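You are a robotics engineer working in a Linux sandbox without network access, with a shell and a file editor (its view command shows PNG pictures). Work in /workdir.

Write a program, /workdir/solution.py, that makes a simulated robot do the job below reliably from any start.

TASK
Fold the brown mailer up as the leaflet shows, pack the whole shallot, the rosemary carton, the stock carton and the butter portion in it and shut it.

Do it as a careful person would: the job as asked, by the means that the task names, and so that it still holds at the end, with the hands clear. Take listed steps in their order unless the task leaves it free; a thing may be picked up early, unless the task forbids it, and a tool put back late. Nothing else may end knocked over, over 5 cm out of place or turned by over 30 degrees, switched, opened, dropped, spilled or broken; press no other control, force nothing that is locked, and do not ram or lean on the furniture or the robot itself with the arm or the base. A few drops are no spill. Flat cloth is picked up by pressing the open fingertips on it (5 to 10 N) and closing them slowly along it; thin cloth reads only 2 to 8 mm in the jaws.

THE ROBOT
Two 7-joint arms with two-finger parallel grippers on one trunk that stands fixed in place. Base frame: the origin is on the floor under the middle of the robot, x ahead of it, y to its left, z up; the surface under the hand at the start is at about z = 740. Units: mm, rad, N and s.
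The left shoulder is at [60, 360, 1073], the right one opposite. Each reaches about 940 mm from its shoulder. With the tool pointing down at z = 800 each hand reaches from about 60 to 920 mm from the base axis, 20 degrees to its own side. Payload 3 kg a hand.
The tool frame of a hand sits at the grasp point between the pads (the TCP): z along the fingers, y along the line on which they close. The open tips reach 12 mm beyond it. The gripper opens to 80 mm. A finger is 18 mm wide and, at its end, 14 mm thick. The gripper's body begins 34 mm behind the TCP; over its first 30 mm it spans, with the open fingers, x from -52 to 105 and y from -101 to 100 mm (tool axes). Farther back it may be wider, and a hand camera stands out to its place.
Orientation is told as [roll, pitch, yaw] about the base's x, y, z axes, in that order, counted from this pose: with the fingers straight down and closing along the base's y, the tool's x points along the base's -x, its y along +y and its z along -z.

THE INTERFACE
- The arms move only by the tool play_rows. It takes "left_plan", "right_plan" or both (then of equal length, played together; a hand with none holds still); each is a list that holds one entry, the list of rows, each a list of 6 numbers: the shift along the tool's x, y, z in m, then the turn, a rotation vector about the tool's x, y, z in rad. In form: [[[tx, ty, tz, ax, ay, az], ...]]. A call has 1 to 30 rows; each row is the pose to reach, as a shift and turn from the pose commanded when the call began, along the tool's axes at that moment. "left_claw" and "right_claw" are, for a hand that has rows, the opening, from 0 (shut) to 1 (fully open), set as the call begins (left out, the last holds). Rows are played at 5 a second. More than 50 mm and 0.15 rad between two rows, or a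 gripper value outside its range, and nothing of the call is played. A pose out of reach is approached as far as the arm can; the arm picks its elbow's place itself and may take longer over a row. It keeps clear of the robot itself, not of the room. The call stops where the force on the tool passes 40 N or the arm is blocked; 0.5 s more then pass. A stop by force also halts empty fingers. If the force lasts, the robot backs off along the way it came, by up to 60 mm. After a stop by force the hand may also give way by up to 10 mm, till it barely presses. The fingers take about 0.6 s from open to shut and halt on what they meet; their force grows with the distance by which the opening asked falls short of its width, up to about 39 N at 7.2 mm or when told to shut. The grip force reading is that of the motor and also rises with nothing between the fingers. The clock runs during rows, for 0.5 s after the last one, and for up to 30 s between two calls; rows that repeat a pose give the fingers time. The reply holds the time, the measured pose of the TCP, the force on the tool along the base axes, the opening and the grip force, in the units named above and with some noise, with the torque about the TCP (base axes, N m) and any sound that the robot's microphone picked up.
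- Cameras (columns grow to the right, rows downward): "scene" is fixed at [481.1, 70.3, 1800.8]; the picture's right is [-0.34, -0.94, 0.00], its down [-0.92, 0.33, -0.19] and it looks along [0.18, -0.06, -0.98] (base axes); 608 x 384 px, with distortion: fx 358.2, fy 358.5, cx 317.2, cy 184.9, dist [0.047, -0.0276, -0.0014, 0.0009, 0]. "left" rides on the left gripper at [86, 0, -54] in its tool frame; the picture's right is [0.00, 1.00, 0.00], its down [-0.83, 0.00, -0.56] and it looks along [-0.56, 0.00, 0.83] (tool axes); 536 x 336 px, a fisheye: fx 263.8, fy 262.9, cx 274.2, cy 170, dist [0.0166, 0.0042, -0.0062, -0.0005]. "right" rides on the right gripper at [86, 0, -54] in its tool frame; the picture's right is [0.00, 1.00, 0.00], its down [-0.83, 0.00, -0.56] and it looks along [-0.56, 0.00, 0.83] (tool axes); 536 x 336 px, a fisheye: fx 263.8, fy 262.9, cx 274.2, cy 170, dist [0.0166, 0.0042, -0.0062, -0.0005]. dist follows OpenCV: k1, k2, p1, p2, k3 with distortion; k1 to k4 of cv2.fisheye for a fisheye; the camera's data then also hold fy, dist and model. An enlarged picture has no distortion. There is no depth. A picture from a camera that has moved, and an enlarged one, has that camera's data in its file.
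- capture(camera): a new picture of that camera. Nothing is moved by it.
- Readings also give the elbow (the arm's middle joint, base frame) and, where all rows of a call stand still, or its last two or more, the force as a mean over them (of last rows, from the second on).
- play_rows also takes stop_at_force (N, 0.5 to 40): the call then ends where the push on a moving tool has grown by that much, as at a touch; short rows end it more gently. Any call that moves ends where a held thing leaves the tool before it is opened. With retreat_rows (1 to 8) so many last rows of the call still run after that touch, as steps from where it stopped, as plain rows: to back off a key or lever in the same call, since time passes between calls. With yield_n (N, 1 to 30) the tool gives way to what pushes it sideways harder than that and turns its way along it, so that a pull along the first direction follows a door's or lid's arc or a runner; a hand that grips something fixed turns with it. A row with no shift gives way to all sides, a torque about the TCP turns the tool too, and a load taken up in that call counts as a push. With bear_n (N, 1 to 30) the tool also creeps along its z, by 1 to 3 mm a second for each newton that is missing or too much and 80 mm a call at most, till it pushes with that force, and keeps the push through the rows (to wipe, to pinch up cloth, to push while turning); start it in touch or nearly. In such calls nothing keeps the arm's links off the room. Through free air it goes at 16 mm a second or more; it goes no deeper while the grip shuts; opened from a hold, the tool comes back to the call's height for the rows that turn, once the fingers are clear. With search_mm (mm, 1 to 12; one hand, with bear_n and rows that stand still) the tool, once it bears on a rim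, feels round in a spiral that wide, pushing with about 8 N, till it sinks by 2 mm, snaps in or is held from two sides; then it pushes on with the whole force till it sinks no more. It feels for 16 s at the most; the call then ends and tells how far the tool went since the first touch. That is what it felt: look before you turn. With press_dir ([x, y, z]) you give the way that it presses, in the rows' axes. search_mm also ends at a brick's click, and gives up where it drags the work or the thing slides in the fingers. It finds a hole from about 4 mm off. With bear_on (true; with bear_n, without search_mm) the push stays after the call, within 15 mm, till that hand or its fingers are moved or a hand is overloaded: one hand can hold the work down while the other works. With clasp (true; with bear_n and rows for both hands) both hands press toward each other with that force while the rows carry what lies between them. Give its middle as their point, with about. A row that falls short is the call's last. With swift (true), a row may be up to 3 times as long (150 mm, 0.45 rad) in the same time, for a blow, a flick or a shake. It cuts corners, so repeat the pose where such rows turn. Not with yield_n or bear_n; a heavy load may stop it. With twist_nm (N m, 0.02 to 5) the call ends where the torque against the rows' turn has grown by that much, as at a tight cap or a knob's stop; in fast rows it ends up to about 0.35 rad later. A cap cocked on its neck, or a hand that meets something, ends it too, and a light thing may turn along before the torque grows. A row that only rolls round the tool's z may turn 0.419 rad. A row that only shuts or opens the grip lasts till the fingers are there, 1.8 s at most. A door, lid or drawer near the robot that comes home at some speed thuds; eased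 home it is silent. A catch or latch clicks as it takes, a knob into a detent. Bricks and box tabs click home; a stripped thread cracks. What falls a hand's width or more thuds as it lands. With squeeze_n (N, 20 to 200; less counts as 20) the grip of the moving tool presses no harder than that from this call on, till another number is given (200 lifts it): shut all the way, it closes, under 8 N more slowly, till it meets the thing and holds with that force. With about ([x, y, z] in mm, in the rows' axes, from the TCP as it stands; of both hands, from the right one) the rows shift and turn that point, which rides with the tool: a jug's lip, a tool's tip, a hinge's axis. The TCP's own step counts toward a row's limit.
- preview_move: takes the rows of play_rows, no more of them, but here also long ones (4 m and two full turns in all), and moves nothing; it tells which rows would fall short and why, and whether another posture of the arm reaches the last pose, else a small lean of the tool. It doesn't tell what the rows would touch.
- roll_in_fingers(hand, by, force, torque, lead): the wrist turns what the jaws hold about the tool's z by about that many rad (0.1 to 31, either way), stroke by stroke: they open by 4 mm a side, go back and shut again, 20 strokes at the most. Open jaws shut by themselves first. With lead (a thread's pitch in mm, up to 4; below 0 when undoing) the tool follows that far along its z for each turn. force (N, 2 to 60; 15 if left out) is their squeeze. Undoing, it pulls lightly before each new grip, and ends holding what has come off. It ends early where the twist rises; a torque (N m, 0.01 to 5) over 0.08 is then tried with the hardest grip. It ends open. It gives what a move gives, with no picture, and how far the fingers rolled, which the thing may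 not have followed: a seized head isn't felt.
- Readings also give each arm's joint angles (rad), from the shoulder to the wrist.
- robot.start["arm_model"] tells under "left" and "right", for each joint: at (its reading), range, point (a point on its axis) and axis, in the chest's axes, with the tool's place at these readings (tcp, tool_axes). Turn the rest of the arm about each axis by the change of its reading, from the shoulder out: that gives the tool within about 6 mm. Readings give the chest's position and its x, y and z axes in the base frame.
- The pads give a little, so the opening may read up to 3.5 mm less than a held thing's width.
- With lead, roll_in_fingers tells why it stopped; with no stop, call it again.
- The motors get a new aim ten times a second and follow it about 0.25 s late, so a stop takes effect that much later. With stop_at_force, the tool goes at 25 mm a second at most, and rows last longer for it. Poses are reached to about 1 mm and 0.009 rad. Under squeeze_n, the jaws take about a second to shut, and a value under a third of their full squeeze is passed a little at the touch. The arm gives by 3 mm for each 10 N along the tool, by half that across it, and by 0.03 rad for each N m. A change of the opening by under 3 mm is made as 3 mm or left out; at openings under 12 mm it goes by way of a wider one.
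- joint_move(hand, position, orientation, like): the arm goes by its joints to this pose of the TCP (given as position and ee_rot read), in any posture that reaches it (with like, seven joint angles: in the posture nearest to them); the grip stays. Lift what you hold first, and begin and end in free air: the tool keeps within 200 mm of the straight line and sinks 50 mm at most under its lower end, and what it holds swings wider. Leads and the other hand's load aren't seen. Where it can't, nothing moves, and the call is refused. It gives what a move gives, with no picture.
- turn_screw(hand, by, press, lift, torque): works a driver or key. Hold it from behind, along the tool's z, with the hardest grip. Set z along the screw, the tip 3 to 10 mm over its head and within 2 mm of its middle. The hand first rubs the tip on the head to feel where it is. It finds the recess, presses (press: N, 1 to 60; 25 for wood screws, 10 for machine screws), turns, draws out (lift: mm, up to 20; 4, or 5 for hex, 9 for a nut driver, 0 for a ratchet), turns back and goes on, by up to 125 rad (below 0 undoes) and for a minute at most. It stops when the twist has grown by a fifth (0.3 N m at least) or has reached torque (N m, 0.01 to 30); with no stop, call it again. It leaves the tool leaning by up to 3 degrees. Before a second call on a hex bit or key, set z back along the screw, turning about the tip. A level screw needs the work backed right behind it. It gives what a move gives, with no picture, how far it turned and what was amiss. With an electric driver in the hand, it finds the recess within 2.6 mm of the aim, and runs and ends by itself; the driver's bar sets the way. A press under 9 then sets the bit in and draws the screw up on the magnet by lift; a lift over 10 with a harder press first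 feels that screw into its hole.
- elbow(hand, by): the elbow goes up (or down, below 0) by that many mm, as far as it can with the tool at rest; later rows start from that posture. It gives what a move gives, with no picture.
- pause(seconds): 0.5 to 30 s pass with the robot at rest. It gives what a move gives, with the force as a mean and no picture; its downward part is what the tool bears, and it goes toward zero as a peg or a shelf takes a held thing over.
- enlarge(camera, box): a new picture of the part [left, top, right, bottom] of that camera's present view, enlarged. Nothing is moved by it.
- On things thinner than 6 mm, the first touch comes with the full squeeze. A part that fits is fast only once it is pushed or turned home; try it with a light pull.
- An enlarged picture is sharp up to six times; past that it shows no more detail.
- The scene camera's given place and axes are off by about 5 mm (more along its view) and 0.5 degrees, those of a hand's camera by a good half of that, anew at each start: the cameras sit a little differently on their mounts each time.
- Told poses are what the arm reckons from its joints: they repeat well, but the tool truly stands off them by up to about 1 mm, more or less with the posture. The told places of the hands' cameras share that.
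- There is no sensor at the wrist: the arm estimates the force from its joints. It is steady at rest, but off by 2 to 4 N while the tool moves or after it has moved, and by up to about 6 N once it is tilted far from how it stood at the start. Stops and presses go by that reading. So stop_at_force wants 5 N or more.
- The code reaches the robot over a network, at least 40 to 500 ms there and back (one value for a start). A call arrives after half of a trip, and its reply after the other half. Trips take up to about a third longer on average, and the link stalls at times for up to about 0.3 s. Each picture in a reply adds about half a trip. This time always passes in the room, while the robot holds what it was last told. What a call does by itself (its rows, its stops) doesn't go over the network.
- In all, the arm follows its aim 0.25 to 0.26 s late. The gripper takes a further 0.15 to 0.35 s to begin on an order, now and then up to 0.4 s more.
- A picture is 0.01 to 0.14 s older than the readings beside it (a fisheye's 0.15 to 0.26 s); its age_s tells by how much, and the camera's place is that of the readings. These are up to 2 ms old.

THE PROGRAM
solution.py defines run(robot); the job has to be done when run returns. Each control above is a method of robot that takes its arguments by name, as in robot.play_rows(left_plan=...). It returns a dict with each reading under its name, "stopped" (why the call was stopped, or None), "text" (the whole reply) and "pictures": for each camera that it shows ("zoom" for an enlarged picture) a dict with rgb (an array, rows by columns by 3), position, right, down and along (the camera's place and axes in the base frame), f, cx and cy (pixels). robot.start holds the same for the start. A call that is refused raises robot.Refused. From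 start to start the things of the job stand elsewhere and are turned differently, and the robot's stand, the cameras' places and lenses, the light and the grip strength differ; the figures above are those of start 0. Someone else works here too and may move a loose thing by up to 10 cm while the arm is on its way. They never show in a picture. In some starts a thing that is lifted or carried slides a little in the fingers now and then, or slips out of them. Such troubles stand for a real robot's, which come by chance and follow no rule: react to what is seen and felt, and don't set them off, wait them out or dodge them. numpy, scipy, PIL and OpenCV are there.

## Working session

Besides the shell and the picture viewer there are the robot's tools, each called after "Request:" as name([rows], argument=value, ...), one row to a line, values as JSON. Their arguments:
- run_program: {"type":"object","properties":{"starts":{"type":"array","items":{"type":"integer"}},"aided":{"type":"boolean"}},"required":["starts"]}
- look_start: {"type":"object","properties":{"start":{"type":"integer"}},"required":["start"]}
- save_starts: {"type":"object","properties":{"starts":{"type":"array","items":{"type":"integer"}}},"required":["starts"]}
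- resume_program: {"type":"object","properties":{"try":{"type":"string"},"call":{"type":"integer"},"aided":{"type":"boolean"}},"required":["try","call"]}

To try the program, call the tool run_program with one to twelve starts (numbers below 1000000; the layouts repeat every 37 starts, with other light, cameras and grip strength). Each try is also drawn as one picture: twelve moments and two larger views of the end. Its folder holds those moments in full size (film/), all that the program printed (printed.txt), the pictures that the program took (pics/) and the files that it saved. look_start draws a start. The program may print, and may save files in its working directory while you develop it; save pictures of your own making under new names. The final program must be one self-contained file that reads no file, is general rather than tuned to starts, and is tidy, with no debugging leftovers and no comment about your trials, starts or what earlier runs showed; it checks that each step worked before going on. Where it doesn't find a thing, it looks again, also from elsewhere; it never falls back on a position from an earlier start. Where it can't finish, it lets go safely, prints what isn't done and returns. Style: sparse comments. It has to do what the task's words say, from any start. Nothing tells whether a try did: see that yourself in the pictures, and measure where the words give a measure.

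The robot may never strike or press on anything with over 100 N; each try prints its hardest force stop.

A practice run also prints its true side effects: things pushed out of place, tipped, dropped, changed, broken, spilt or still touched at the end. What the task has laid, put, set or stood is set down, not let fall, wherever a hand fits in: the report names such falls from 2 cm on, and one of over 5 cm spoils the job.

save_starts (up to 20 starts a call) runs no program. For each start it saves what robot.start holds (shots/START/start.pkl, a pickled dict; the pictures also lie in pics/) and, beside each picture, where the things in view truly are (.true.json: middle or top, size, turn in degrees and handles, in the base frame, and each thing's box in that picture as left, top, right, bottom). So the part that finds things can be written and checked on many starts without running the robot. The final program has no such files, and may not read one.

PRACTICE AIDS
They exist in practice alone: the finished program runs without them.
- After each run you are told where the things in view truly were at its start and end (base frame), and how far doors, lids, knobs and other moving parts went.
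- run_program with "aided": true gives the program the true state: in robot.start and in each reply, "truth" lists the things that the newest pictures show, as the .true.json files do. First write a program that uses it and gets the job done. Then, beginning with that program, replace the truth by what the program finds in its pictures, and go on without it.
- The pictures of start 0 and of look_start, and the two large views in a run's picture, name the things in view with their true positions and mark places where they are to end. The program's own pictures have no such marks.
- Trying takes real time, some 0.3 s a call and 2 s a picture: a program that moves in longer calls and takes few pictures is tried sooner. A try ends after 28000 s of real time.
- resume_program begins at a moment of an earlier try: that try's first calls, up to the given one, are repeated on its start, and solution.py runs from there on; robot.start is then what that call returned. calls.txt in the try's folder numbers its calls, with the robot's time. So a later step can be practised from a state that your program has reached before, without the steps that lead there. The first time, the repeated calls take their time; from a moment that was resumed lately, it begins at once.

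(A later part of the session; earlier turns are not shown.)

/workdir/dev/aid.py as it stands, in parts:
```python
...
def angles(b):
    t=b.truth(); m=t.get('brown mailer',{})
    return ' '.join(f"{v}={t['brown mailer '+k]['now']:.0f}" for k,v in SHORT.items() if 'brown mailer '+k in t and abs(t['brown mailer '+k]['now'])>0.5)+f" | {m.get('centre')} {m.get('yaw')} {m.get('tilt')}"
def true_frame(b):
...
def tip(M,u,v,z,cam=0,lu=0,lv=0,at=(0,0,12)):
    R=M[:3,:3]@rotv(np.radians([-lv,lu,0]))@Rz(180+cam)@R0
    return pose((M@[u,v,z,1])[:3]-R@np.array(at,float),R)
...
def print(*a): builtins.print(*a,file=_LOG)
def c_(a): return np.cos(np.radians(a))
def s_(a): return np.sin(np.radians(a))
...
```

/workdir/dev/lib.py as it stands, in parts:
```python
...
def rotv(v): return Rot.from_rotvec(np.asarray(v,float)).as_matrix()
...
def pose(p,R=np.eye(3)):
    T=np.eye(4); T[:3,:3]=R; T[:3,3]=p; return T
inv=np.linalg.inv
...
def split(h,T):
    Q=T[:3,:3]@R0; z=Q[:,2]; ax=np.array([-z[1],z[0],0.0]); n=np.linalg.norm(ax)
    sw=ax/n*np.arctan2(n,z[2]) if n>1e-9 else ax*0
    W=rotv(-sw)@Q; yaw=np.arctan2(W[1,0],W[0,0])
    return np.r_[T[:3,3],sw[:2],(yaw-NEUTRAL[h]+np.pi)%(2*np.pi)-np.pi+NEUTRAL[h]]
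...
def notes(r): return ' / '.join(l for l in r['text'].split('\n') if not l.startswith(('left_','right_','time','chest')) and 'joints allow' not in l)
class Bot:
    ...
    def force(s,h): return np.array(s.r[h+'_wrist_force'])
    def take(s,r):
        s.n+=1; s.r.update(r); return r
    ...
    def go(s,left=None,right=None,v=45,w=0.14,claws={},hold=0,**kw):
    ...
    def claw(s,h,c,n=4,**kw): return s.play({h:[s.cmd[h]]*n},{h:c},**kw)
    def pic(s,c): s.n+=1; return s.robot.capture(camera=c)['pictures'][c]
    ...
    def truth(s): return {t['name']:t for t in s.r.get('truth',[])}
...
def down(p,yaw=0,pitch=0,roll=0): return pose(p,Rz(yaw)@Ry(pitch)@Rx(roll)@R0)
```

```bash
cd /workdir; cat dev/s1.py; cat dev/m.py; cat dev/mk.sh dev/last.sh; cat dev/pics.py; ls runs
```

```text
def ang(b,k): return b.truth().get('brown mailer '+k,{}).get('now',np.nan)
def wait(b,s): b.take(b.robot.pause(seconds=s))
def front_wall(b,P,H):
    M=true_frame(b); U=-30
    b.go(**{P:tip(M,U,-160,120,0),H:tip(M,U,15,120,90,0,25)},claws={P:0,H:1})
    b.go(**{H:tip(M,U,15,12,90,0,25,(9,0,12))})
    b.go(**{H:tip(M,U,15,3.2-10,90,0,25,(9,0,12))},v=4,hold=2)
    T=lambda v,z,l=0: tip(M,U,v,z,0,0,-l,at=(0,-13.5,12))
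    M=true_frame(b)
    b.go(**{P:[T(-140,15),T(-136,3),T(-135,0)]},v=8,hold=1)
    b.go(**{P:T(-129,0)},v=2,hold=1)
    b.go(**{P:[T(-69-(60-min(a,6)*0.3)*c_(a),63*s_(a)) for a in range(2,41,2)]},hold=1); st2(b,'lift',M)
    b.go(**{P:[T(-150,45),T(-142,20),T(-140,4)]},v=10,hold=1)
    def path(a):
        l=np.clip((a-15)*0.75,0,30); e=12; push=2
        d=np.array([-c_(a),s_(a)]); n=np.array([-s_(a),-c_(a)]); C=np.array([-69,1.6])+63*d+1.6*n
        p=C-e*(np.array([-s_(l),c_(l)]) if 90-a>l else d)+[push,0]
        return T(p[0],p[1],l)
    M=true_frame(b)
    b.go(**{P:[path(a) for a in range(15,96,4)]},hold=1); st2(b,'up',M); wait(b,10)
    b.go(**{P:[path(a) for a in (85,75,65)]+[T(-145,55,30),T(-145,110,20)]},v=15); st2(b,'away',M)
    b.go(**{H:[tip(M,U,15,20,90,0,25,(9,0,12)),tip(M,U,200,150,90)]})
def chain(B,d,f,s,off=1.6):
    p=np.array([69,1.6])+63.2*np.array([c_(B),s_(B)])+134.4*np.array([c_(B+d),s_(B+d)]); a=B+d+f
    return p+s*np.array([c_(a),s_(a)])+off*np.array([s_(a),-c_(a)])
def lid_lift(b,F,B):
    M=true_frame(b)
    T=lambda v,z: tip(M,0,v,z,0,at=(0,13.5,12))
    b.go(**{F:tip(M,0,-20,110,-90),B:T(335,60)},claws={F:1,B:0})
    b.go(**{F:tip(M,0,-20,10,-90),B:T(330,10)})
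    b.go(**{F:tip(M,0,-20,3.2-8,-90),B:T(327,0)},v=4,hold=2); st2(b,'hold',M)
    M=true_frame(b)
    b.go(**{B:T(321,0)},v=2,hold=1); st2(b,'edge',M)
    R=lambda a: 251.5-min(a,2)*0.5-(a/30)**2*8
    b.go(**{B:[T(69+R(a)*c_(a),R(a)*s_(a)) for a in np.r_[0.5:3:0.5,3:34:1.5]]},hold=1); st2(b,'lift',M)
    wait(b,8)
    b.go(**{B:[T(69+R(a)*c_(a),R(a)*s_(a)) for a in (27,22,17)]+[T(345,75)]},v=15,hold=1); st2(b,'free',M)
def lid_raise(b,F,B):
    M=true_frame(b)
    T=lambda v,z,l: tip(M,0,v,z,90,0,l,at=(-9,0,12))
    b.go(**{B:[T(345,75,25),T(340,20,25)]},claws={B:1})
    b.go(**{B:T(322,18,27)},v=8); st2(b,'under',M)
    for a,d,l in ((3,19,42),(10,25,50),(20,31,50),(35,35,50),(55,40,50)):
        b.go(**{B:T(*chain(a,d,3,32),l)},v=6,w=0.06,hold=1); st2(b,f'{a},{d}',M)
    wait(b,8)
    b.go(**{B:[T(*chain(a,d,3,32),50) for a,d in ((45,33),(35,26),(25,20))]+[T(300,150,45)]},v=15,hold=1); st2(b,'free',M)
def wall_pt(a,s=52): return np.array([69,1.6])+s*np.array([c_(a),s_(a)])+1.6*np.array([s_(a),-c_(a)])
def plough(b,F,B):
    M=true_frame(b)
    T=lambda v,z,l: tip(M,0,v,z,90,0,l,at=(-9,0,12))
    b.go(**{B:[T(260,42,38),T(190,42,38)]},v=25)
    for v in (160,135,115):
        b.go(**{B:T(v,42,38)},v=6,hold=1); st2(b,f'v{v}',M)
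    for a in (55,75,95):
        b.go(**{B:[T(*wall_pt(x),38) for x in (a-10,a-5,a) if x>=50]},v=4,hold=1); st2(b,f'a{a}',M)
    wait(b,8)
    b.go(**{B:[T(*wall_pt(x),38) for x in (85,75,65,58)]},v=8,hold=1); st2(b,'free',M)
def squeeze(b,F,B):
    M=true_frame(b)
    TB=lambda a: tip(M,0,*wall_pt(a),90,0,38,at=(-9,0,12))
    TF=lambda a: tip(M,0,*(wall_pt(a)*[-1,1]),-90,0,-38,at=(-9,0,12))
    b.go(**{F:[tip(M,0,-20,90,-90),tip(M,0,-130,90,-90,0,-30),tip(M,0,-135,45,-90,0,-38,at=(-9,0,12))]},v=25)
    b.go(**{F:TF(58)},v=6,hold=1); st2(b,'front',M)
    for a in (78,98,118,128,138):
        al=np.linspace(a-(20 if a<120 else 10),a,6)[1:]
        b.go(**{F:[TF(x) for x in al],B:[TB(x) for x in al]},hold=1); st2(b,f'a{a}',M)
    b.pic('scene'); wait(b,12)
    al=np.arange(133,64,-5)
    b.go(**{F:[TF(x) for x in al],B:[TB(x) for x in al]},hold=1)
    b.go(**{F:tip(M,0,-170,100,-90,0,-30),B:tip(M,0,200,100,90,0,30)}); st2(b,'free',M)
def main(b):
    lid_lift(b,'left','right'); print('CALL',b.n)
    lid_raise(b,'left','right'); print('CALL',b.n)
    plough(b,'left','right'); print('CALL',b.n)
    squeeze(b,'left','right'); print('CALL',b.n)
#!/bin/bash
cd /workdir; cat dev/lib.py "$@" > solution.py; python3 -m py_compile solution.py
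#!/bin/bash
d=$(ls -d /workdir/runs/* | tail -1); echo $d; cat $d/log.txt | cut -c1-${1:-170}
import sys; sys.path.insert(0,'/workdir/dev')
from util import *; from montage import *
import os
d=sorted(glob.glob('/workdir/runs/*'))[-1]
a=sys.argv[1:]
if a and a[0].startswith('r'): d=glob.glob('/workdir/runs/'+a.pop(0)[1:]+'*')[0]
L=[p for p in sorted(glob.glob(d+'/pics/*.png')) if not os.path.basename(p).startswith('000')]
cols=int(a[0]) if a else 3; sc=float(a[1]) if len(a)>1 else 1.0
if len(a)>2: L=eval('L'+a[2]) if ':' in a[2] else [L[i] for i in eval(a[2])]
ims=[]
for p in L:
    c=loadpic(p); im=c['rgb']
    if c['down'][2]>0.1: im=im[::-1,::-1]
    ims.append(np.clip(im*min(2.0,230/np.percentile(im,98)),0,255).astype(np.uint8))
montage(ims,cols,'/workdir/view/a.png',sc,[os.path.basename(p) for p in L]); print(len(L))
003_start0
004_start0
005_start35
006_start35
007_start35
008_start35
009_start35
010_start35
011_start35
012_start5
013_start5
014_start5
015_start5
016_start5
017_start5
018_start5
019_start5
020_start5
021_start5
022_start5
023_start5
024_start5
025_start5
026_start5
027_start5
```

View /workdir/start0/pics/000_scene.png

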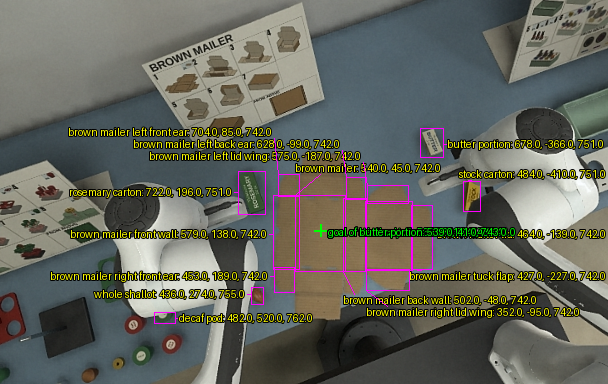

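```bash
cd /workdir; ls view; cat runs/026_start5/log.txt | cut -c1-200; cat runs/027_start5/log.txt | cut -c1-250; cat runs/026_start5/calls.txt | head -20; python3 -c "
import json;d=json.load(open('shots/5/pics/000_scene.true.json'));print(json.dumps(d)[:3500])"
```

```text
a.png
m0.png
m1.png
GAP 13
6 lift l(-30.2 -130.9 52.2) F(-2 -7 1) r(-31.0 12.7 18.4) F(4 1 20) F=39  d(-0.4 0.7 0.3) z 741.0 
GAP 9
8 up l(-29.9 -83.3 55.9) F(-0 -3 -1) r(-30.8 12.3 18.4) F(3 1 20) F=96  d(-0.5 0.1 -0.2) z 741.0 
10 away l(-29.4 -162.2 116.5) F(-2 1 0) r(-31.0 12.2 18.4) F(3 1 19) F=55  d(-0.6 0.1 -0.2) z 741.0 
CALL 11
14 hold l(-0.8 -19.8 15.0) F(2 -2 14) r(0.0 340.4 12.7) F(-1 -1 3) F=55  d(-0.0 0.3 -0.0) z 741.0 
15 edge l(-0.8 -20.1 15.0) F(2 -2 14) r(0.8 336.3 12.8) F(1 3 4) F=55  d(0.0 -0.0 -0.0) z 741.0 
16 lift l(-0.8 -20.2 15.0) F(2 -3 14) r(0.8 332.6 46.8) F(-1 7 0) F=55 B=4 lid=5  d(0.0 -0.0 -0.1) z 741.0 
17 lift l(-0.8 -20.3 15.0) F(2 -3 14) r(0.7 324.5 80.8) F(0 8 2) F=55 B=7 lid=10 tuck=3  d(-0.0 -0.4 0.1) z 741.0 
18 lift l(-0.9 -20.5 15.0) F(1 -3 14) r(0.1 311.3 113.4) F(-0 9 2) F=55 B=8 lid=19 tuck=7  d(-0.1 -0.6 0.1) z 741.0 
20 free l(-1.0 -20.6 15.0) F(1 -3 14) r(0.3 357.8 67.3) F(1 -1 0) F=55 lid=7 tuck=1  d(-0.0 -0.7 0.1) z 741.0 
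CALL 20
22 (314, 12, 22) l(-1.0 -19.8 15.0) F(2 -2 15) r(0.2 330.0 20.8) F(-1 5 -0) F=55 lid=7 tuck=1  d(-0.2 0.0 -0.0) z 741.0 
23 (307, 50, 42) l(-1.0 -19.9 15.0) F(2 -3 15) r(0.8 321.5 53.3) F(-1 -2 -3) F=55 B=4 lid=12 tuck=1  d(-0.4 0.1 0.2) z 741.0 
24 (280, 120, 60) l(-1.1 -19.8 15.0) F(2 -3 15) r(0.3 295.2 118.2) F(-2 0 -2) F=55 B=14 lid=21 tuck=2  d(-0.4 0.1 0.2) z 741.0 
25 (215, 128, 82) l(-1.1 -19.8 15.0) F(2 -2 14) r(0.3 229.3 121.7) F(-3 4 0) F=55 B=24 lid=25 tuck=1  d(-0.4 0.1 0.2) z 741.0 
26 (135, 108, 72) l(-1.2 -19.4 15.0) F(2 -2 14) r(0.6 149.9 103.3) F(-2 2 1) F=55 B=19 lid=68 tuck=1  d(-0.4 0.1 0.2) z 741.0 
27 (88, 68, 52) l(-1.2 -19.4 15.0) F(1 -1 13) r(-0.0 105.2 70.6) F(1 3 4) F=55 B=6 lid=119 tuck=-6  d(-0.4 0.1 0.2) z 741.0 
SHORT right 12 0.01 
28 (61, 52, 40) l(-2.6 -23.2 14.8) F(1 -11 16) r(-2.4 87.0 59.7) F(0 18 6) F=55 lid=136 tuck=-37 LW=-1 RW=-1  d(-1.9 -6.1 -0.1) z 741.0 
SHORT right 12 0.01 
30 free l(-1.9 -20.4 15.0) F(0 -4 15) r(2.7 152.8 101.7) F(-3 -0 -1) F=55 B=7 lid=80 tuck=-19 LW=-1 RW=-1  d(-1.5 -5.0 -0.2) z 741.0 
CALL 30
ABORT 3 stops so far: 1, the hardest at 40 N / stopped in row 6 (left hand): the force on the tool passed its limit at 40 N (the readings are from after the stop); the commanded pose is now the measured one
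1 3.9 s play_rows
2 5.4 s play_rows
3 7.8 s play_rows
4 12.3 s play_rows
5 14.0 s play_rows
6 19.1 s play_rows
7 22.0 s play_rows
8 27.4 s play_rows
9 38.2 s pause
10 41.3 s play_rows
11 43.7 s play_rows
12 47.3 s play_rows
13 48.8 s play_rows
14 50.8 s play_rows
15 52.5 s play_rows
16 55.6 s play_rows
17 58.7 s play_rows
18 61.8 s play_rows
19 70.6 s pause
20 73.5 s play_rows
{"time_s": 0.0, "things": [{"name": "brown mailer", "centre": [613.0, 9.0, 742.0], "size": [216.0, 138.0, 3.0], "yaw": -172.0, "tilt": 0, "foot_top_z": [740.0, 743.0], "box": [301, 115, 412, 225]}, {"name": "whole shallot", "centre": [640.0, 304.0, 755.0], "size": [54.0, 34.0, 31.0], "yaw": -166.0, "tilt": 0, "foot_top_z": [740.0, 771.0], "box": [285, 58, 293, 68]}, {"name": "brown mailer inside", "top": [614.0, 5.0, 743.0], "size": [172.0, 111.0], "yaw": -172.0}, {"name": "rosemary carton", "centre": [480.0, 249.0, 751.0], "size": [120.0, 45.0, 22.0], "yaw": -50.0, "tilt": 0, "foot_top_z": [740.0, 762.0], "box": [215, 110, 273, 138]}, {"name": "stock carton", "centre": [588.0, -419.0, 751.0], "size": [88.0, 34.0, 22.0], "yaw": 68.0, "tilt": 0, "foot_top_z": [740.0, 762.0]}, {"name": "butter portion", "centre": [448.0, -336.0, 751.0], "size": [75.0, 38.0, 22.0], "yaw": 58.0, "tilt": 0, "foot_top_z": [740.0, 762.0]}, {"name": "brown mailer right lid wing", "centre": [523.0, -208.0, 742.0], "handles": [[503.0, -226.0, 742.0]], "moves": "turns", "axis": [-0.14, 0.99, 0.0], "pivot": [545.0, -201.0, 742.0], "now": 0.0, "shut_open": [90.0, 0.0], "box": [368, 242, 383, 253]}, {"name": "brown mailer front wall", "centre": [599.0, 108.0, 742.0], "moves": "turns", "axis": [0.99, 0.14, 0.0], "pivot": [603.0, 77.0, 742.0], "now": -0.0, "shut_open": [90.0, 0.0], "box": [282, 98, 365, 182]}, {"name": "brown mailer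 lid", "centre": [642.0, -189.0, 742.0], "moves": "turns", "axis": [-0.99, -0.14, 0.0], "pivot": [632.0, -122.0, 742.0], "now": -0.0, "shut_open": [90.0, 0.0], "box": [371, 177, 476, 281]}, {"name": "brown mailer tuck flap", "centre": [655.0, -283.0, 742.0], "handles": [[658.0, -303.0, 742.0]], "moves": "turns", "axis": [-0.99, -0.14, 0.0], "pivot": [651.0, -255.0, 741.0], "now": 0.0, "shut_open": [90.0, 0.0], "box": [420, 220, 489, 281]}, {"name": "brown mailer left front ear", "centre": [734.0, 126.0, 742.0], "handles": [[760.0, 126.0, 742.0]], "moves": "turns", "axis": [0.14, -0.99, 0.0], "pivot": [703.0, 124.0, 742.0], "now": -0.0, "shut_open": [90.0, 0.0], "box": [346, 83, 382, 115]}, {"name": "brown mailer right back ear", "centre": [493.0, -109.0, 742.0], "handles": [[467.0, -108.0, 742.0]], "moves": "turns", "axis": [-0.14, 0.99, 0.0], "pivot": [524.0, -106.0, 742.0], "now": -0.0, "shut_open": [90.0, 0.0], "box": [330, 224, 367, 259]}, {"name": "brown mailer right front ear", "centre": [465.0, 88.0, 742.0], "handles": [[439.0, 80.0, 742.0]], "moves": "turns", "axis": [-0.14, 0.99, 0.0], "pivot": [495.0, 94.0, 742.0], "now": -0.0, "shut_open": [90.0, 0.0], "box": [268, 163, 301, 200]}, {"name": "brown mailer back wall", "centre": [628.0, -91.0, 742.0], "moves": "turns", "axis": [-0.99, -0.14, 0.0], "pivot": [623.0, -59.0, 742.0], "now": 0.0, "shut_open": [90.0, 0.0], "box": [347, 156, 432, 243]}, {"name": "brown mailer left outer wall", "centre": [752.0, 29.0, 742.0], "moves": "turns", "axis": [0.14, -0.99, 0.0], "pivot": [720.0, 24.0, 742.0], "now": 0.0, "shut_open": [90.0, 0.0], "box": [366, 94, 430, 155]}, {"name": "brown mailer right outer wall", "centre": [475.0, -11.0, 742.0], "moves": "turns", "axis": [-0.14, 0.99, 0.0], "pivot": [506.0, -7.0, 742.0], "now":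 0.0, "shut_open": [90.0, 0.0], "box": [281, 182, 346, 246]}]}
```

```bash
cd /workdir
cat > dev/box.py <<'E'
def fold(u,v,nu,nv,a):
    p=np.array([u,v,1.6]); R=rotv(np.radians(a)*np.array([nv,-nu,0.0]))
    return pose(p-R@p,R)
fF=lambda a: fold(0,-69,0,-1,a)
fB=lambda a: fold(0,69,0,1,a)
fL=lambda a: fold(0,132.2,0,1,a)
fT=lambda a: fold(0,266.6,0,1,a)
fE=lambda s,a: fold(s*105,0,s,0,a)
fW=lambda s,a: fold(s*97,0,s,0,a)
fO=lambda s,a: fold(s*108.2,0,s,0,a)
fI=lambda s,a,c: fold(s*171.3,0,s,0,a)@fold(s*178,0,s,0,c)
def axes(x,z):
    x=np.array(x,float); z=np.array(z,float); z/=np.linalg.norm(z); x=x-z*(x@z); x/=np.linalg.norm(x)
    return np.c_[x,np.cross(z,x),z]
def gripF(u,cam,depth=22,lean=0):
    R=axes([cam,0,0],[-s_(lean),c_(lean),0])
    return pose([u,-132+depth-12,1.6],R)
def back(T,d): return T@pose([0,0,-d])
def up(T,d): return pose([0,0,d])@T
def ang(b,k): return b.truth().get('brown mailer '+k,{}).get('now',np.nan)
def wait(b,s): b.take(b.robot.pause(seconds=s))
def frame3(b):
    m=b.truth()['brown mailer']; return m['centre'],m['yaw'],m['tilt']
def st3(b,tag,M,hs=('left','right')):
    o=[]
    for h in hs:
        p=(inv(M)@np.r_[b.r[h+'_position'],1])[:3]; F=M[:3,:3].T@b.force(h)
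        o.append(h[0]+'(%.0f %.0f %.0f) F(%.0f %.0f %.0f) w%.1f'%(*p,*F,b.r[h+'_grip_width']))
    m=b.truth().get('brown mailer'); c=''
    if m: c='c(%.0f %.0f %.0f) y%.0f t%.0f'%(*(inv(M)@np.r_[m['centre'],1])[:3],(m['yaw']-np.degrees(np.arctan2(M[1,0],M[0,0]))+180)%360-180,m['tilt'])
    print(b.n,tag,*o,angles(b).split('|')[0],c,notes(b.r)[:90])
E
cat > dev/m.py <<'E'
def main(b):
    M=true_frame(b); h='right'; G=gripF(26,1)
    b.go(left=down([450,380,1000],-20),claws={'left':1})
    T=M@fF(55)@G
    b.go(right=[up(back(T,60),40),back(T,40)],claws={h:0.4})
    b.go(right=T,v=10,hold=1); b.claw(h,0,5); st3(b,'pinch',M,[h]); print('CALL',b.n)
    P=lambda B,F,dv=0,dz=0: M@pose([0,dv,dz])@fB(-0)@fold(0,69,0,-1,B)@fF(F)@G
    keys=[(0,55,0,0),(15,85,0,0),(30,95,3,-2),(45,95,8,-3),(60,87,13,-4),(75,70,18,-5),(90,55,23,-5),(105,45,25,-5),(120,35,25,-5),(130,28,25,-5),(137,22,25,-5)]
    for k0,k1 in zip(keys,keys[1:]):
        b.go(right=[P(*(np.array(k0)+(np.array(k1)-np.array(k0))*t)) for t in np.linspace(0,1,5)[1:]],v=10,w=0.08,hold=1); st3(b,str(k1),M,[h])
    b.pic('scene'); wait(b,12)
    keys=[(137,22,25,-5),(120,35,25,-3),(100,45,25,0),(80,50,25,3),(60,50,25,8),(30,55,25,8),(0,55,25,2)]
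    for k0,k1 in zip(keys,keys[1:]):
        b.go(right=[P(*(np.array(k0)+(np.array(k1)-np.array(k0))*t)) for t in np.linspace(0,1,5)[1:]],v=15,w=0.1,hold=1); st3(b,str(k1),M,[h])
E
dev/mk.sh dev/aid.py dev/box.py dev/m.py
```

```text
(no output)
```

Request:
resume_program(try="026_start5", call=11, aided=true)

```text
start 5: the program ran to its end; ended at 107 s after 22 calls; force stops 0; side effects: kit box front is still touched; picture: runs/028_start5/film.png
truly, at the start (base frame, mm): brown mailer middle [613.0, 9.0, 742.0], turned -172.0 degrees; whole shallot middle [640.0, 304.0, 755.0], turned -166.0 degrees; brown mailer inside top [614.0, 5.0, 743.0], turned -172.0 degrees; rosemary carton middle [480.0, 249.0, 751.0], turned -50.0 degrees; stock carton middle [588.0, -419.0, 751.0], turned 68.0 degrees; butter portion middle [448.0, -336.0, 751.0], turned 58.0 degrees; brown mailer right lid wing middle [523.0, -208.0, 742.0], turned to 0.0 degrees (shut 90.0, open 0.0); brown mailer front wall middle [599.0, 108.0, 742.0], turned to -0.0 degrees (shut 90.0, open 0.0); brown mailer lid middle [642.0, -189.0, 742.0], turned to -0.0 degrees (shut 90.0, open 0.0); brown mailer tuck flap middle [655.0, -283.0, 742.0], turned to 0.0 degrees (shut 90.0, open 0.0); brown mailer left front ear middle [734.0, 126.0, 742.0], turned to -0.0 degrees (shut 90.0, open 0.0); brown mailer right back ear middle [493.0, -109.0, 742.0], turned to -0.0 degrees (shut 90.0, open 0.0); brown mailer right front ear middle [465.0, 88.0, 742.0], turned to -0.0 degrees (shut 90.0, open 0.0); brown mailer back wall middle [628.0, -91.0, 742.0], turned to 0.0 degrees (shut 90.0, open 0.0); brown mailer left outer wall middle [752.0, 29.0, 742.0], turned to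 0.0 degrees (shut 90.0, open 0.0); brown mailer right outer wall middle [475.0, -11.0, 742.0], turned to 0.0 degrees (shut 90.0, open 0.0)
truly, at the end (base frame, mm): brown mailer middle [617.0, -17.0, 743.0], turned -172.0 degrees; whole shallot middle [640.0, 304.0, 755.0], turned -166.0 degrees; brown mailer inside top [618.0, -21.0, 744.0], turned -172.0 degrees; rosemary carton middle [480.0, 249.0, 751.0], turned -50.0 degrees; stock carton middle [556.0, -568.0, 751.0], turned 41.0 degrees; butter portion middle [448.0, -336.0, 751.0], turned 58.0 degrees; brown mailer front wall middle [606.0, 69.0, 769.0], turned to 54.2 degrees (shut 90.0, open 0.0); brown mailer right front ear middle [471.0, 50.0, 768.0], turned to 0.0 degrees (shut 90.0, open 0.0); brown mailer right outer wall middle [479.0, -36.0, 743.0], turned to 0.0 degrees (shut 90.0, open 0.0); brown mailer left front ear middle [740.0, 88.0, 768.0], turned to -1.1 degrees (shut 90.0, open 0.0); brown mailer right wall top middle [444.0, -40.0, 743.0], turned to -0.0 degrees (shut 90.0, open 0.0); brown mailer left outer wall middle [756.0, 2.0, 743.0], turned to 0.6 degrees (shut 90.0, open 0.0); brown mailer back wall middle [631.0, -117.0, 742.0], turned to 0.3 degrees (shut 90.0, open 0.0); brown mailer right inner wall middle [410.0, -45.0, 743.0], turned to -0.0 degrees (shut 90.0, open 0.0); brown mailer left wall top middle [791.0, 7.0, 743.0], turned to 1.2 degrees (shut 90.0, open 0.0); brown mailer right back ear middle [496.0, -134.0, 742.0], turned to 0.0 degrees (shut 90.0, open 0.0)
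truly, parts that move: brown mailer right lid wing turns from 90 (shut) to 0 (open) degrees: 0 at the start, 0 to 0 on the way, 0 at the end; brown mailer front wall turns from 90 (shut) to 0 (open) degrees: -0 at the start, -0 to 131.7 on the way, 54.2 at the end; brown mailer lid turns from 90 (shut) to 0 (open) degrees: -0 at the start, -0 to -0 on the way, -0 at the end; brown mailer tuck flap turns from 90 (shut) to 0 (open) degrees: 0 at the start, 0 to 0 on the way, 0 at the end; brown mailer left front ear turns from 90 (shut) to 0 (open) degrees: -0 at the start, -3.6 to -0 on the way, -1.1 at the end; brown mailer right back ear turns from 90 (shut) to 0 (open) degrees: -0 at the start, -0 to 0.1 on the way, 0 at the end; brown mailer right front ear turns from 90 (shut) to 0 (open) degrees: -0 at the start, -0 to -0 on the way, 0 at the end; brown mailer back wall turns from 90 (shut) to 0 (open) degrees: 0 at the start, 0 to 11.6 on the way, 0.3 at the end
```

```bash
cd /workdir; dev/last.sh
```

```text
/workdir/runs/028_start5
4 pinch r(26 -99 44) F(0 0 2) w2.9 F=55  c(1 0 2) y-0 t0 
CALL 4
5 (15, 85, 0, 0) r(26 -55 89) F(-1 -1 -1) w2.9 F=88 B=6  c(1 5 24) y-0 t11 
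6 (30, 95, 3, -2) r(26 -17 112) F(-1 -1 -2) w2.9 F=106 B=7  c(0 20 47) y-0 t17 
7 (45, 95, 8, -3) r(26 20 131) F(-2 -2 -2) w2.9 F=117 B=7  c(1 45 70) y-0 t22 
8 (60, 87, 13, -4) r(26 57 146) F(-3 -2 -2) w2.9 F=121 B=7  c(1 77 87) y-0 t25 
9 (75, 70, 18, -5) r(26 95 160) F(-2 -2 -1) w2.9 F=117 B=7  c(1 114 98) y-0 t27 
10 (90, 55, 23, -5) r(26 135 165) F(-2 -2 -2) w2.9 F=116 B=7  c(1 154 102) y-0 t28 
11 (105, 45, 25, -5) r(26 175 157) F(-2 -2 -1) w2.9 F=122 B=7  c(1 192 98) y-0 t27 
12 (120, 35, 25, -5) r(27 211 139) F(-1 -2 -0) w2.9 F=129 B=7 LFe=-1 LO=1 LT=2  c(1 226 88) y-0 t25 
13 (130, 28, 25, -5) r(27 232 123) F(-1 -2 0) w2.9 F=132 B=9 LFe=-3 LO=2 LT=4  c(1 247 73) y-0 t25 
14 (137, 22, 25, -5) r(26 245 110) F(-1 -1 1) w2.9 F=132 B=12 LFe=-4 LO=3 LT=5  c(1 259 60) y-0 t26 
17 (120, 35, 25, -3) r(26 210 141) F(-2 -1 -2) w2.9 F=129 B=7 LFe=-1 LO=1 LT=1  c(1 225 88) y-0 t25 
18 (100, 45, 25, 0) r(26 161 168) F(-2 -2 -1) w2.9 F=117 B=6 LFe=-1 LO=1 LT=1  c(1 180 106) y-0 t27 
19 (80, 50, 25, 3) r(26 104 181) F(-1 -1 -1) w2.9 F=103 B=5 LFe=-1 LO=1 LT=1  c(1 132 110) y-0 t26 
20 (60, 50, 25, 8) r(25 43 179) F(-1 -1 -1) w2.9 F=86 B=4 LFe=-1 LO=1 LT=1  c(1 89 102) y-0 t23 
21 (30, 55, 25, 8) r(26 -30 131) F(-0 -1 -1) w2.9 F=71 B=2 LFe=-1 LO=1 LT=1  c(0 42 61) y-0 t14 
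22 (0, 55, 25, 2) r(26 -74 46) F(0 2 2) w2.7 F=54 LFe=-1 LO=1 LT=1  c(1 25 3) y-0 t1 
```

View /workdir/runs/028_start5/film.png

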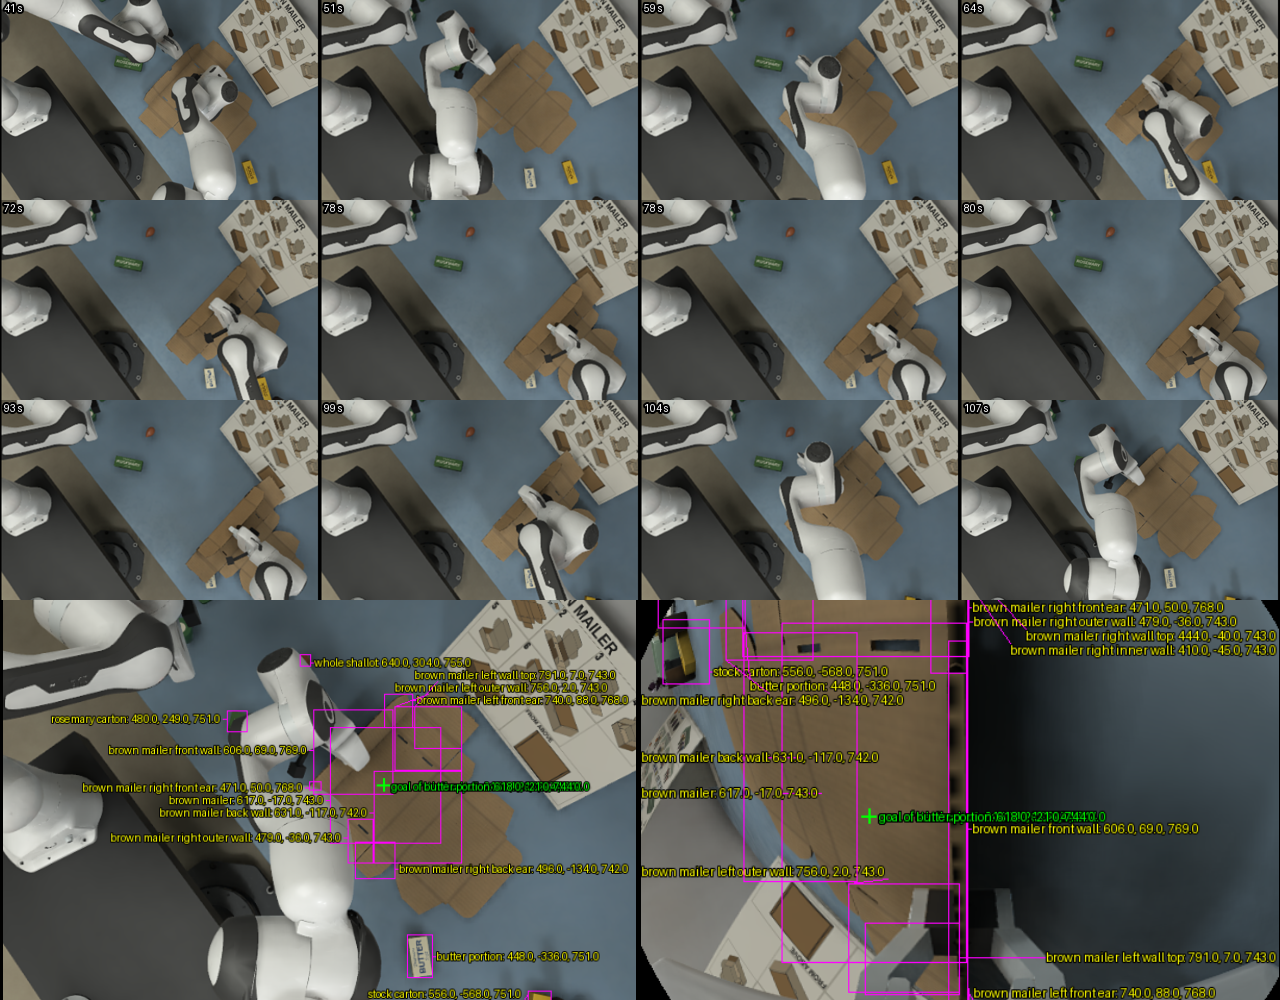

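```bash
cd /workdir
cat > dev/s2.py <<'E'
def lerp(keys,n):
    keys=np.array(keys,float)
    return [k0+(k1-k0)*t for k0,k1 in zip(keys,keys[1:]) for t in np.linspace(0,1,n+1)[1:]]
def back_fold(b,h,o,s):
    M=true_frame(b); G=gripF(s*26,s)
    T=M@fF(55)@G
    H=lambda v,z: tip(M,0,v,z,90,0,33,(9,0,12))
    b.go(**{h:[up(back(T,60),40),back(T,40)],o:H(200,120)},claws={h:0.4,o:1})
    b.go(**{h:T,o:H(103,12)},v=15,hold=1); b.claw(h,0,5); st3(b,'pinch',M)
    b.go(**{o:H(103,3.2-6)},v=2,hold=1); st3(b,'hold',M); print('CALL',b.n)
    P=lambda B,F,dz=0: M@pose([0,0,dz])@fold(0,69,0,-1,B)@fF(F)@G
    keys=[(0,55,0),(20,50,0),(45,40,0),(70,25,0),(92,12,-4)]
    for k0,k1 in zip(keys,keys[1:]):
        b.go(**{h:[P(*k) for k in lerp([k0,k1],5)]},v=12,w=0.08,hold=1); st3(b,str(k1),M)
    b.go(**{o:[H(110,20),H(260,120),down([450,-380*(1 if o=='right' else -1),1000],0)]}); st3(b,'free',M); print('CALL',b.n)
    keys=[(92,12,-4),(110,12,-5),(125,12,-5),(137,12,-5)]
    for k0,k1 in zip(keys,keys[1:]):
        b.go(**{h:[P(*k) for k in lerp([k0,k1],4)]},v=10,w=0.08,hold=1); st3(b,str(k1),M,[h])
    b.pic('scene'); wait(b,12)
    keys=[(137,12,-5),(110,12,-3),(85,12,0),(60,25,1),(30,45,2),(0,70,0),(0,100,-2),(0,115,-2),(0,126,-2)]
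    for k0,k1 in zip(keys,keys[1:]):
        b.go(**{h:[P(*k) for k in lerp([k0,k1],5)]},v=15,w=0.1,hold=1); st3(b,str(k1),M,[h])
    wait(b,12)
    b.go(**{h:[P(*k) for k in lerp([(0,126,-2),(0,75,0)],8)]},hold=1); st3(b,'rest',M,[h]); print('CALL',b.n)
    b.claw(h,0.4,5); st3(b,'open',M,[h])
E
cat > dev/m.py <<'E'
def main(b):
    back_fold(b,'left','right',-1)
E
dev/mk.sh dev/aid.py dev/box.py dev/s2.py dev/m.py
```

```text
(no output)
```

Request:
resume_program(try="026_start5", call=11, aided=true)

```text
start 5: the program ran to its end; ended at 67 s after 10 calls; force stops 0; side effects: kit box front is still touched; kit box back is still touched; picture: runs/029_start5/film.png
truly, at the start (base frame, mm): brown mailer middle [613.0, 9.0, 742.0], turned -172.0 degrees; whole shallot middle [640.0, 304.0, 755.0], turned -166.0 degrees; brown mailer inside top [614.0, 5.0, 743.0], turned -172.0 degrees; rosemary carton middle [480.0, 249.0, 751.0], turned -50.0 degrees; stock carton middle [588.0, -419.0, 751.0], turned 68.0 degrees; butter portion middle [448.0, -336.0, 751.0], turned 58.0 degrees; brown mailer right lid wing middle [523.0, -208.0, 742.0], turned to 0.0 degrees (shut 90.0, open 0.0); brown mailer front wall middle [599.0, 108.0, 742.0], turned to -0.0 degrees (shut 90.0, open 0.0); brown mailer lid middle [642.0, -189.0, 742.0], turned to -0.0 degrees (shut 90.0, open 0.0); brown mailer tuck flap middle [655.0, -283.0, 742.0], turned to 0.0 degrees (shut 90.0, open 0.0); brown mailer left front ear middle [734.0, 126.0, 742.0], turned to -0.0 degrees (shut 90.0, open 0.0); brown mailer right back ear middle [493.0, -109.0, 742.0], turned to -0.0 degrees (shut 90.0, open 0.0); brown mailer right front ear middle [465.0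, 88.0, 742.0], turned to -0.0 degrees (shut 90.0, open 0.0); brown mailer back wall middle [628.0, -91.0, 742.0], turned to 0.0 degrees (shut 90.0, open 0.0); brown mailer left outer wall middle [752.0, 29.0, 742.0], turned to 0.0 degrees (shut 90.0, open 0.0); brown mailer right outer wall middle [475.0, -11.0, 742.0], turned to 0.0 degrees (shut 90.0, open 0.0)
truly, at the end (base frame, mm): brown mailer middle [619.0, -26.0, 802.0], turned -172.0 degrees; whole shallot middle [640.0, 304.0, 755.0], turned -166.0 degrees; brown mailer inside top [619.0, -29.0, 799.0], turned -172.0 degrees; rosemary carton middle [480.0, 249.0, 751.0], turned -50.0 degrees; stock carton middle [588.0, -419.0, 751.0], turned 68.0 degrees; butter portion middle [448.0, -336.0, 751.0], turned 58.0 degrees; brown mailer back wall middle [628.0, -92.0, 742.0], turned to 59.3 degrees (shut 90.0, open 0.0); brown mailer front wall middle [614.0, 8.0, 892.0], turned to 32.3 degrees (shut 90.0, open 0.0); brown mailer lid middle [642.0, -189.0, 742.0], turned to 0.8 degrees (shut 90.0, open 0.0); brown mailer left front ear middle [749.0, 27.0, 891.0], turned to 0.0 degrees (shut 90.0, open 0.0); brown mailer left back ear middle [763.0, -71.0, 742.0], turned to 0.0 degrees (shut 90.0, open 0.0); brown mailer right back ear middle [493.0, -109.0, 742.0], turned to 0.1 degrees (shut 90.0, open 0.0); brown mailer left lid wing middle [762.0, -174.0, 742.0], turned to 0.1 degrees (shut 90.0, open 0.0); brown mailer right lid wing middle [523.0, -208.0, 742.0], turned to 0.1 degrees (shut 90.0, open 0.0); brown mailer left outer wall middle [758.0, -6.0, 802.0], turned to 0.0 degrees (shut 90.0, open 0.0); brown mailer right outer wall middle [480.0, -46.0, 802.0], turned to 0.1 degrees (shut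 90.0, open 0.0)
truly, parts that move: brown mailer right lid wing turns from 90 (shut) to 0 (open) degrees: 0 at the start, 0 to 0.1 on the way, 0.1 at the end; brown mailer front wall turns from 90 (shut) to 0 (open) degrees: -0 at the start, -0 to 55.3 on the way, 32.3 at the end; brown mailer lid turns from 90 (shut) to 0 (open) degrees: -0 at the start, -0 to 0.9 on the way, 0.8 at the end; brown mailer tuck flap turns from 90 (shut) to 0 (open) degrees: 0 at the start, 0 to 0 on the way, 0 at the end; brown mailer left front ear turns from 90 (shut) to 0 (open) degrees: -0 at the start, -0 to -0 on the way, 0 at the end; brown mailer right back ear turns from 90 (shut) to 0 (open) degrees: -0 at the start, -0 to 0.1 on the way, 0.1 at the end; brown mailer right front ear turns from 90 (shut) to 0 (open) degrees: -0 at the start, -0 to -0 on the way, -0 at the end; brown mailer back wall turns from 90 (shut) to 0 (open) degrees: 0 at the start, 0 to 59.3 on the way, 59.3 at the end
```

```bash
cd /workdir; dev/last.sh
```

```text
/workdir/runs/029_start5
3 pinch l(-26 -100 45) F(-2 3 -1) w2.9 r(-0 103 27) F(-1 -2 -1) w80.0 F=55  c(1 0 2) y-0 t0 
4 hold l(-26 -100 45) F(-4 3 -1) w2.9 r(-1 103 18) F(3 -1 13) w79.8 F=55  c(1 0 2) y-0 t0 
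CALL 4
5 (20, 50, 0) l(-25 -79 98) F(-4 0 -2) w2.9 r(-1 103 18) F(3 -1 14) w79.8 F=51 B=19 lid=1  c(0 4 25) y-0 t20 
6 (45, 40, 0) l(-26 -34 152) F(-2 -1 -2) w2.9 r(-1 103 18) F(3 -1 14) w79.8 F=41 B=44 lid=1  c(0 20 50) y-0 t45 
SHORT left 27 0.07 left hand out of reach, approached as far as the arm can: row 7 (row 7: the arm would meet the other arm; short by 6.0 mm and 0.017 rad)
ABORT 7 left hand out of reach, approached as far as the arm can: row 7 (row 7: the arm would meet the other arm; short by 6.0 mm and 0.017 rad)
```

```bash
cd /workdir; python3 dev/pics.py 2 1.0; python3 - <<'E'
import pickle
d=pickle.load(open('shots/5/start.pkl','rb'))
import pprint; pprint.pprint(d['arm_model'],width=200,compact=True)
print(d['left_joint angles'],d['left_position'],d['left_elbow'])
E
```

```text
3
{'left': {'at': [0.20473, 0.09826, 0.1138, 2.056, -0.01396, 0.98803, 0.3276],
          'axis': [[0.0, 0.0, -1.0], [0.2033, 0.9791, 0.0], [-0.0961, 0.02, -0.9952], [0.3126, 0.9498, -0.0111], [-0.7911, 0.2668, 0.5504], [0.3199, 0.9475, 0.0005], [0.0, -0.0005, 1.0]],
          'point': [[60.0, 360.0, 0.0], [60.0, 360.0, 0.0], [90.4, 353.7, 314.5], [168.3, 327.9, 306.4], [515.5, 212.0, 163.9], [515.5, 212.0, 163.9], [598.9, 183.9, 56.9]],
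          'range': [[-2.86234, 2.86234], [-1.72788, 1.72788], [-2.86234, 2.86234], [0.10472, 3.03687], [-2.86234, 2.86234], [-0.57596, 3.12414], [-3.64774, 2.07694]],
          'slides': [False, False, False, False, False, False, False],
          'tcp': [598.9, 184.0, -43.1],
          'tool_axes': [[-1.0, -0.002, 0.0], [-0.002, 1.0, 0.0005], [0.0, 0.0005, -1.0]]},
 'right': {'at': [0.15551, -0.10891, 0.09669, 2.28586, 0.01309, 0.96237, 0.24382],
           'axis': [[0.0, 0.0, 1.0], [-0.1548, 0.9879, 0.0], [-0.1073, -0.0168, 0.9941], [-0.2489, 0.9685, -0.0105], [0.7972, 0.1987, -0.5701], [-0.2417, 0.9704, 0.0003], [0.0017, 0.0007, -1.0]],
           'point': [[60.0, -360.0, 0.0], [60.0, -360.0, 0.0], [26.1, -365.3, 314.1], [105.5, -344.8, 323.1], [457.0, -256.1, 171.9], [457.0, -256.1, 171.9], [542.6, -234.8, 65.1]],
           'range': [[-2.86234, 2.86234], [-1.72788, 1.72788], [-2.86234, 2.86234], [0.10472, 3.03687], [-2.86234, 2.86234], [-0.57596, 3.12414], [-3.64774, 2.07694]],
           'slides': [False, False, False, False, False, False, False],
           'tcp': [542.7, -234.7, -34.9],
           'tool_axes': [[-1.0, -0.0003, -0.0017], [-0.0003, 1.0, 0.0007], [0.0017, 0.0007, -1.0]]}}
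[0.204, 0.098, 0.113, 2.056, -0.014, 0.988, 0.328] [598.7, 184.1, 1030.0] [168.1, 328.1, 1378.9]
```

View /workdir/view/a.png

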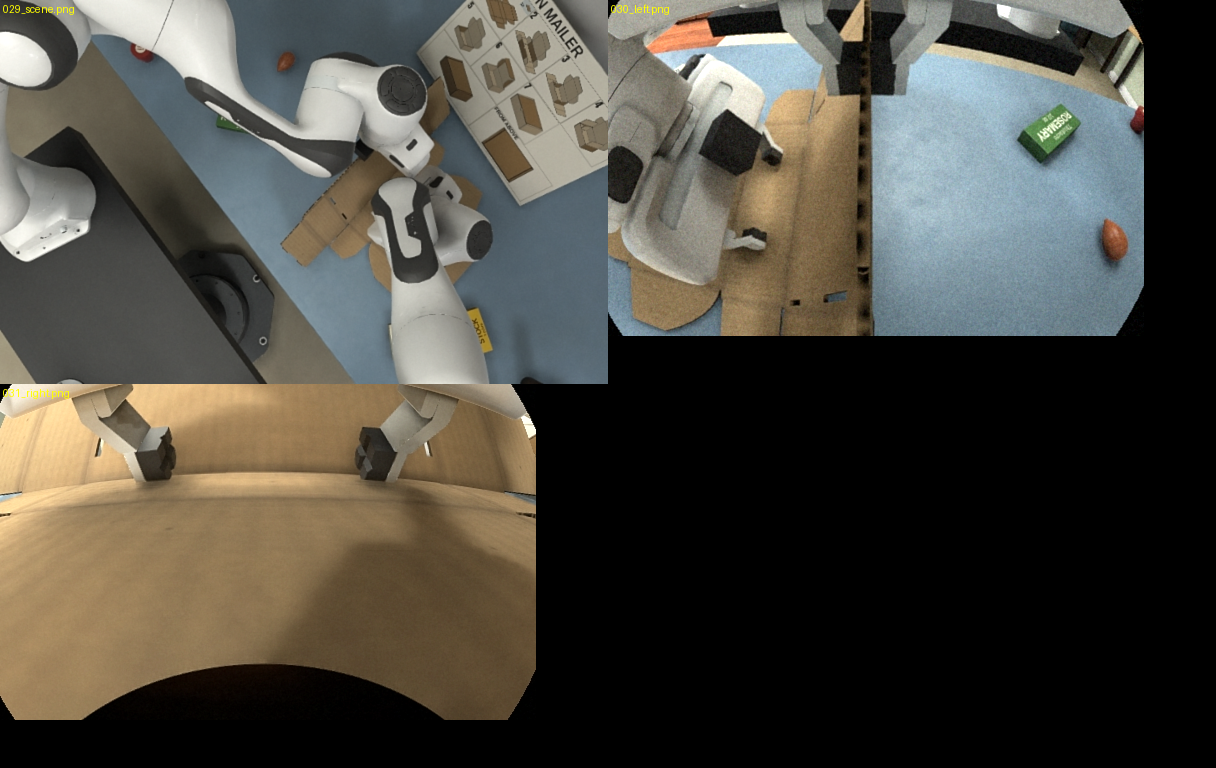

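```bash
cd /workdir; python3 - <<'E'
s=open('dev/s2.py').read()
s=s.replace("o:H(200,120)","o:H(280,120)").replace("H(103,12)","H(255,12)").replace("H(103,3.2-6)","H(255,3.2-7)")
s=s.replace("P=lambda B,F,dz=0: M@pose([0,0,dz])@fold(0,69,0,-1,B)@fF(F)@G","P=lambda B,F,c=0: M@fold(0,69,0,-1,B)@pose([0,-c,0])@fF(F)@G")
s=s.replace("keys=[(0,55,0),(20,50,0),(45,40,0),(70,25,0),(92,12,-4)]","keys=[(0,55,0),(10,60,-1),(20,60,-3),(45,45,-4),(70,28,-5),(95,15,-6)]")
s=s.replace("[H(110,20),H(260,120),","[H(260,20),H(330,120),").replace("(92,12,-4),(110,12,-5),(125,12,-5),(137,12,-5)]","(95,15,-6),(110,15,-6),(125,15,-6),(137,15,-6)]").replace("[(137,12,-5),(110,12,-3),(85,12,0),(60,25,1),(30,45,2),(0,70,0),(0,100,-2),(0,115,-2),(0,126,-2)]","[(137,15,-6),(110,15,-5),(85,20,-3),(60,30,0),(30,45,0),(0,70,0),(0,100,0),(0,115,0),(0,126,0)]").replace("[(0,126,-2),(0,75,0)]","[(0,126,0),(0,75,0)]")
open('dev/s2.py','w').write(s)
E
dev/mk.sh dev/aid.py dev/box.py dev/s2.py dev/m.py
```

```text
(no output)
```

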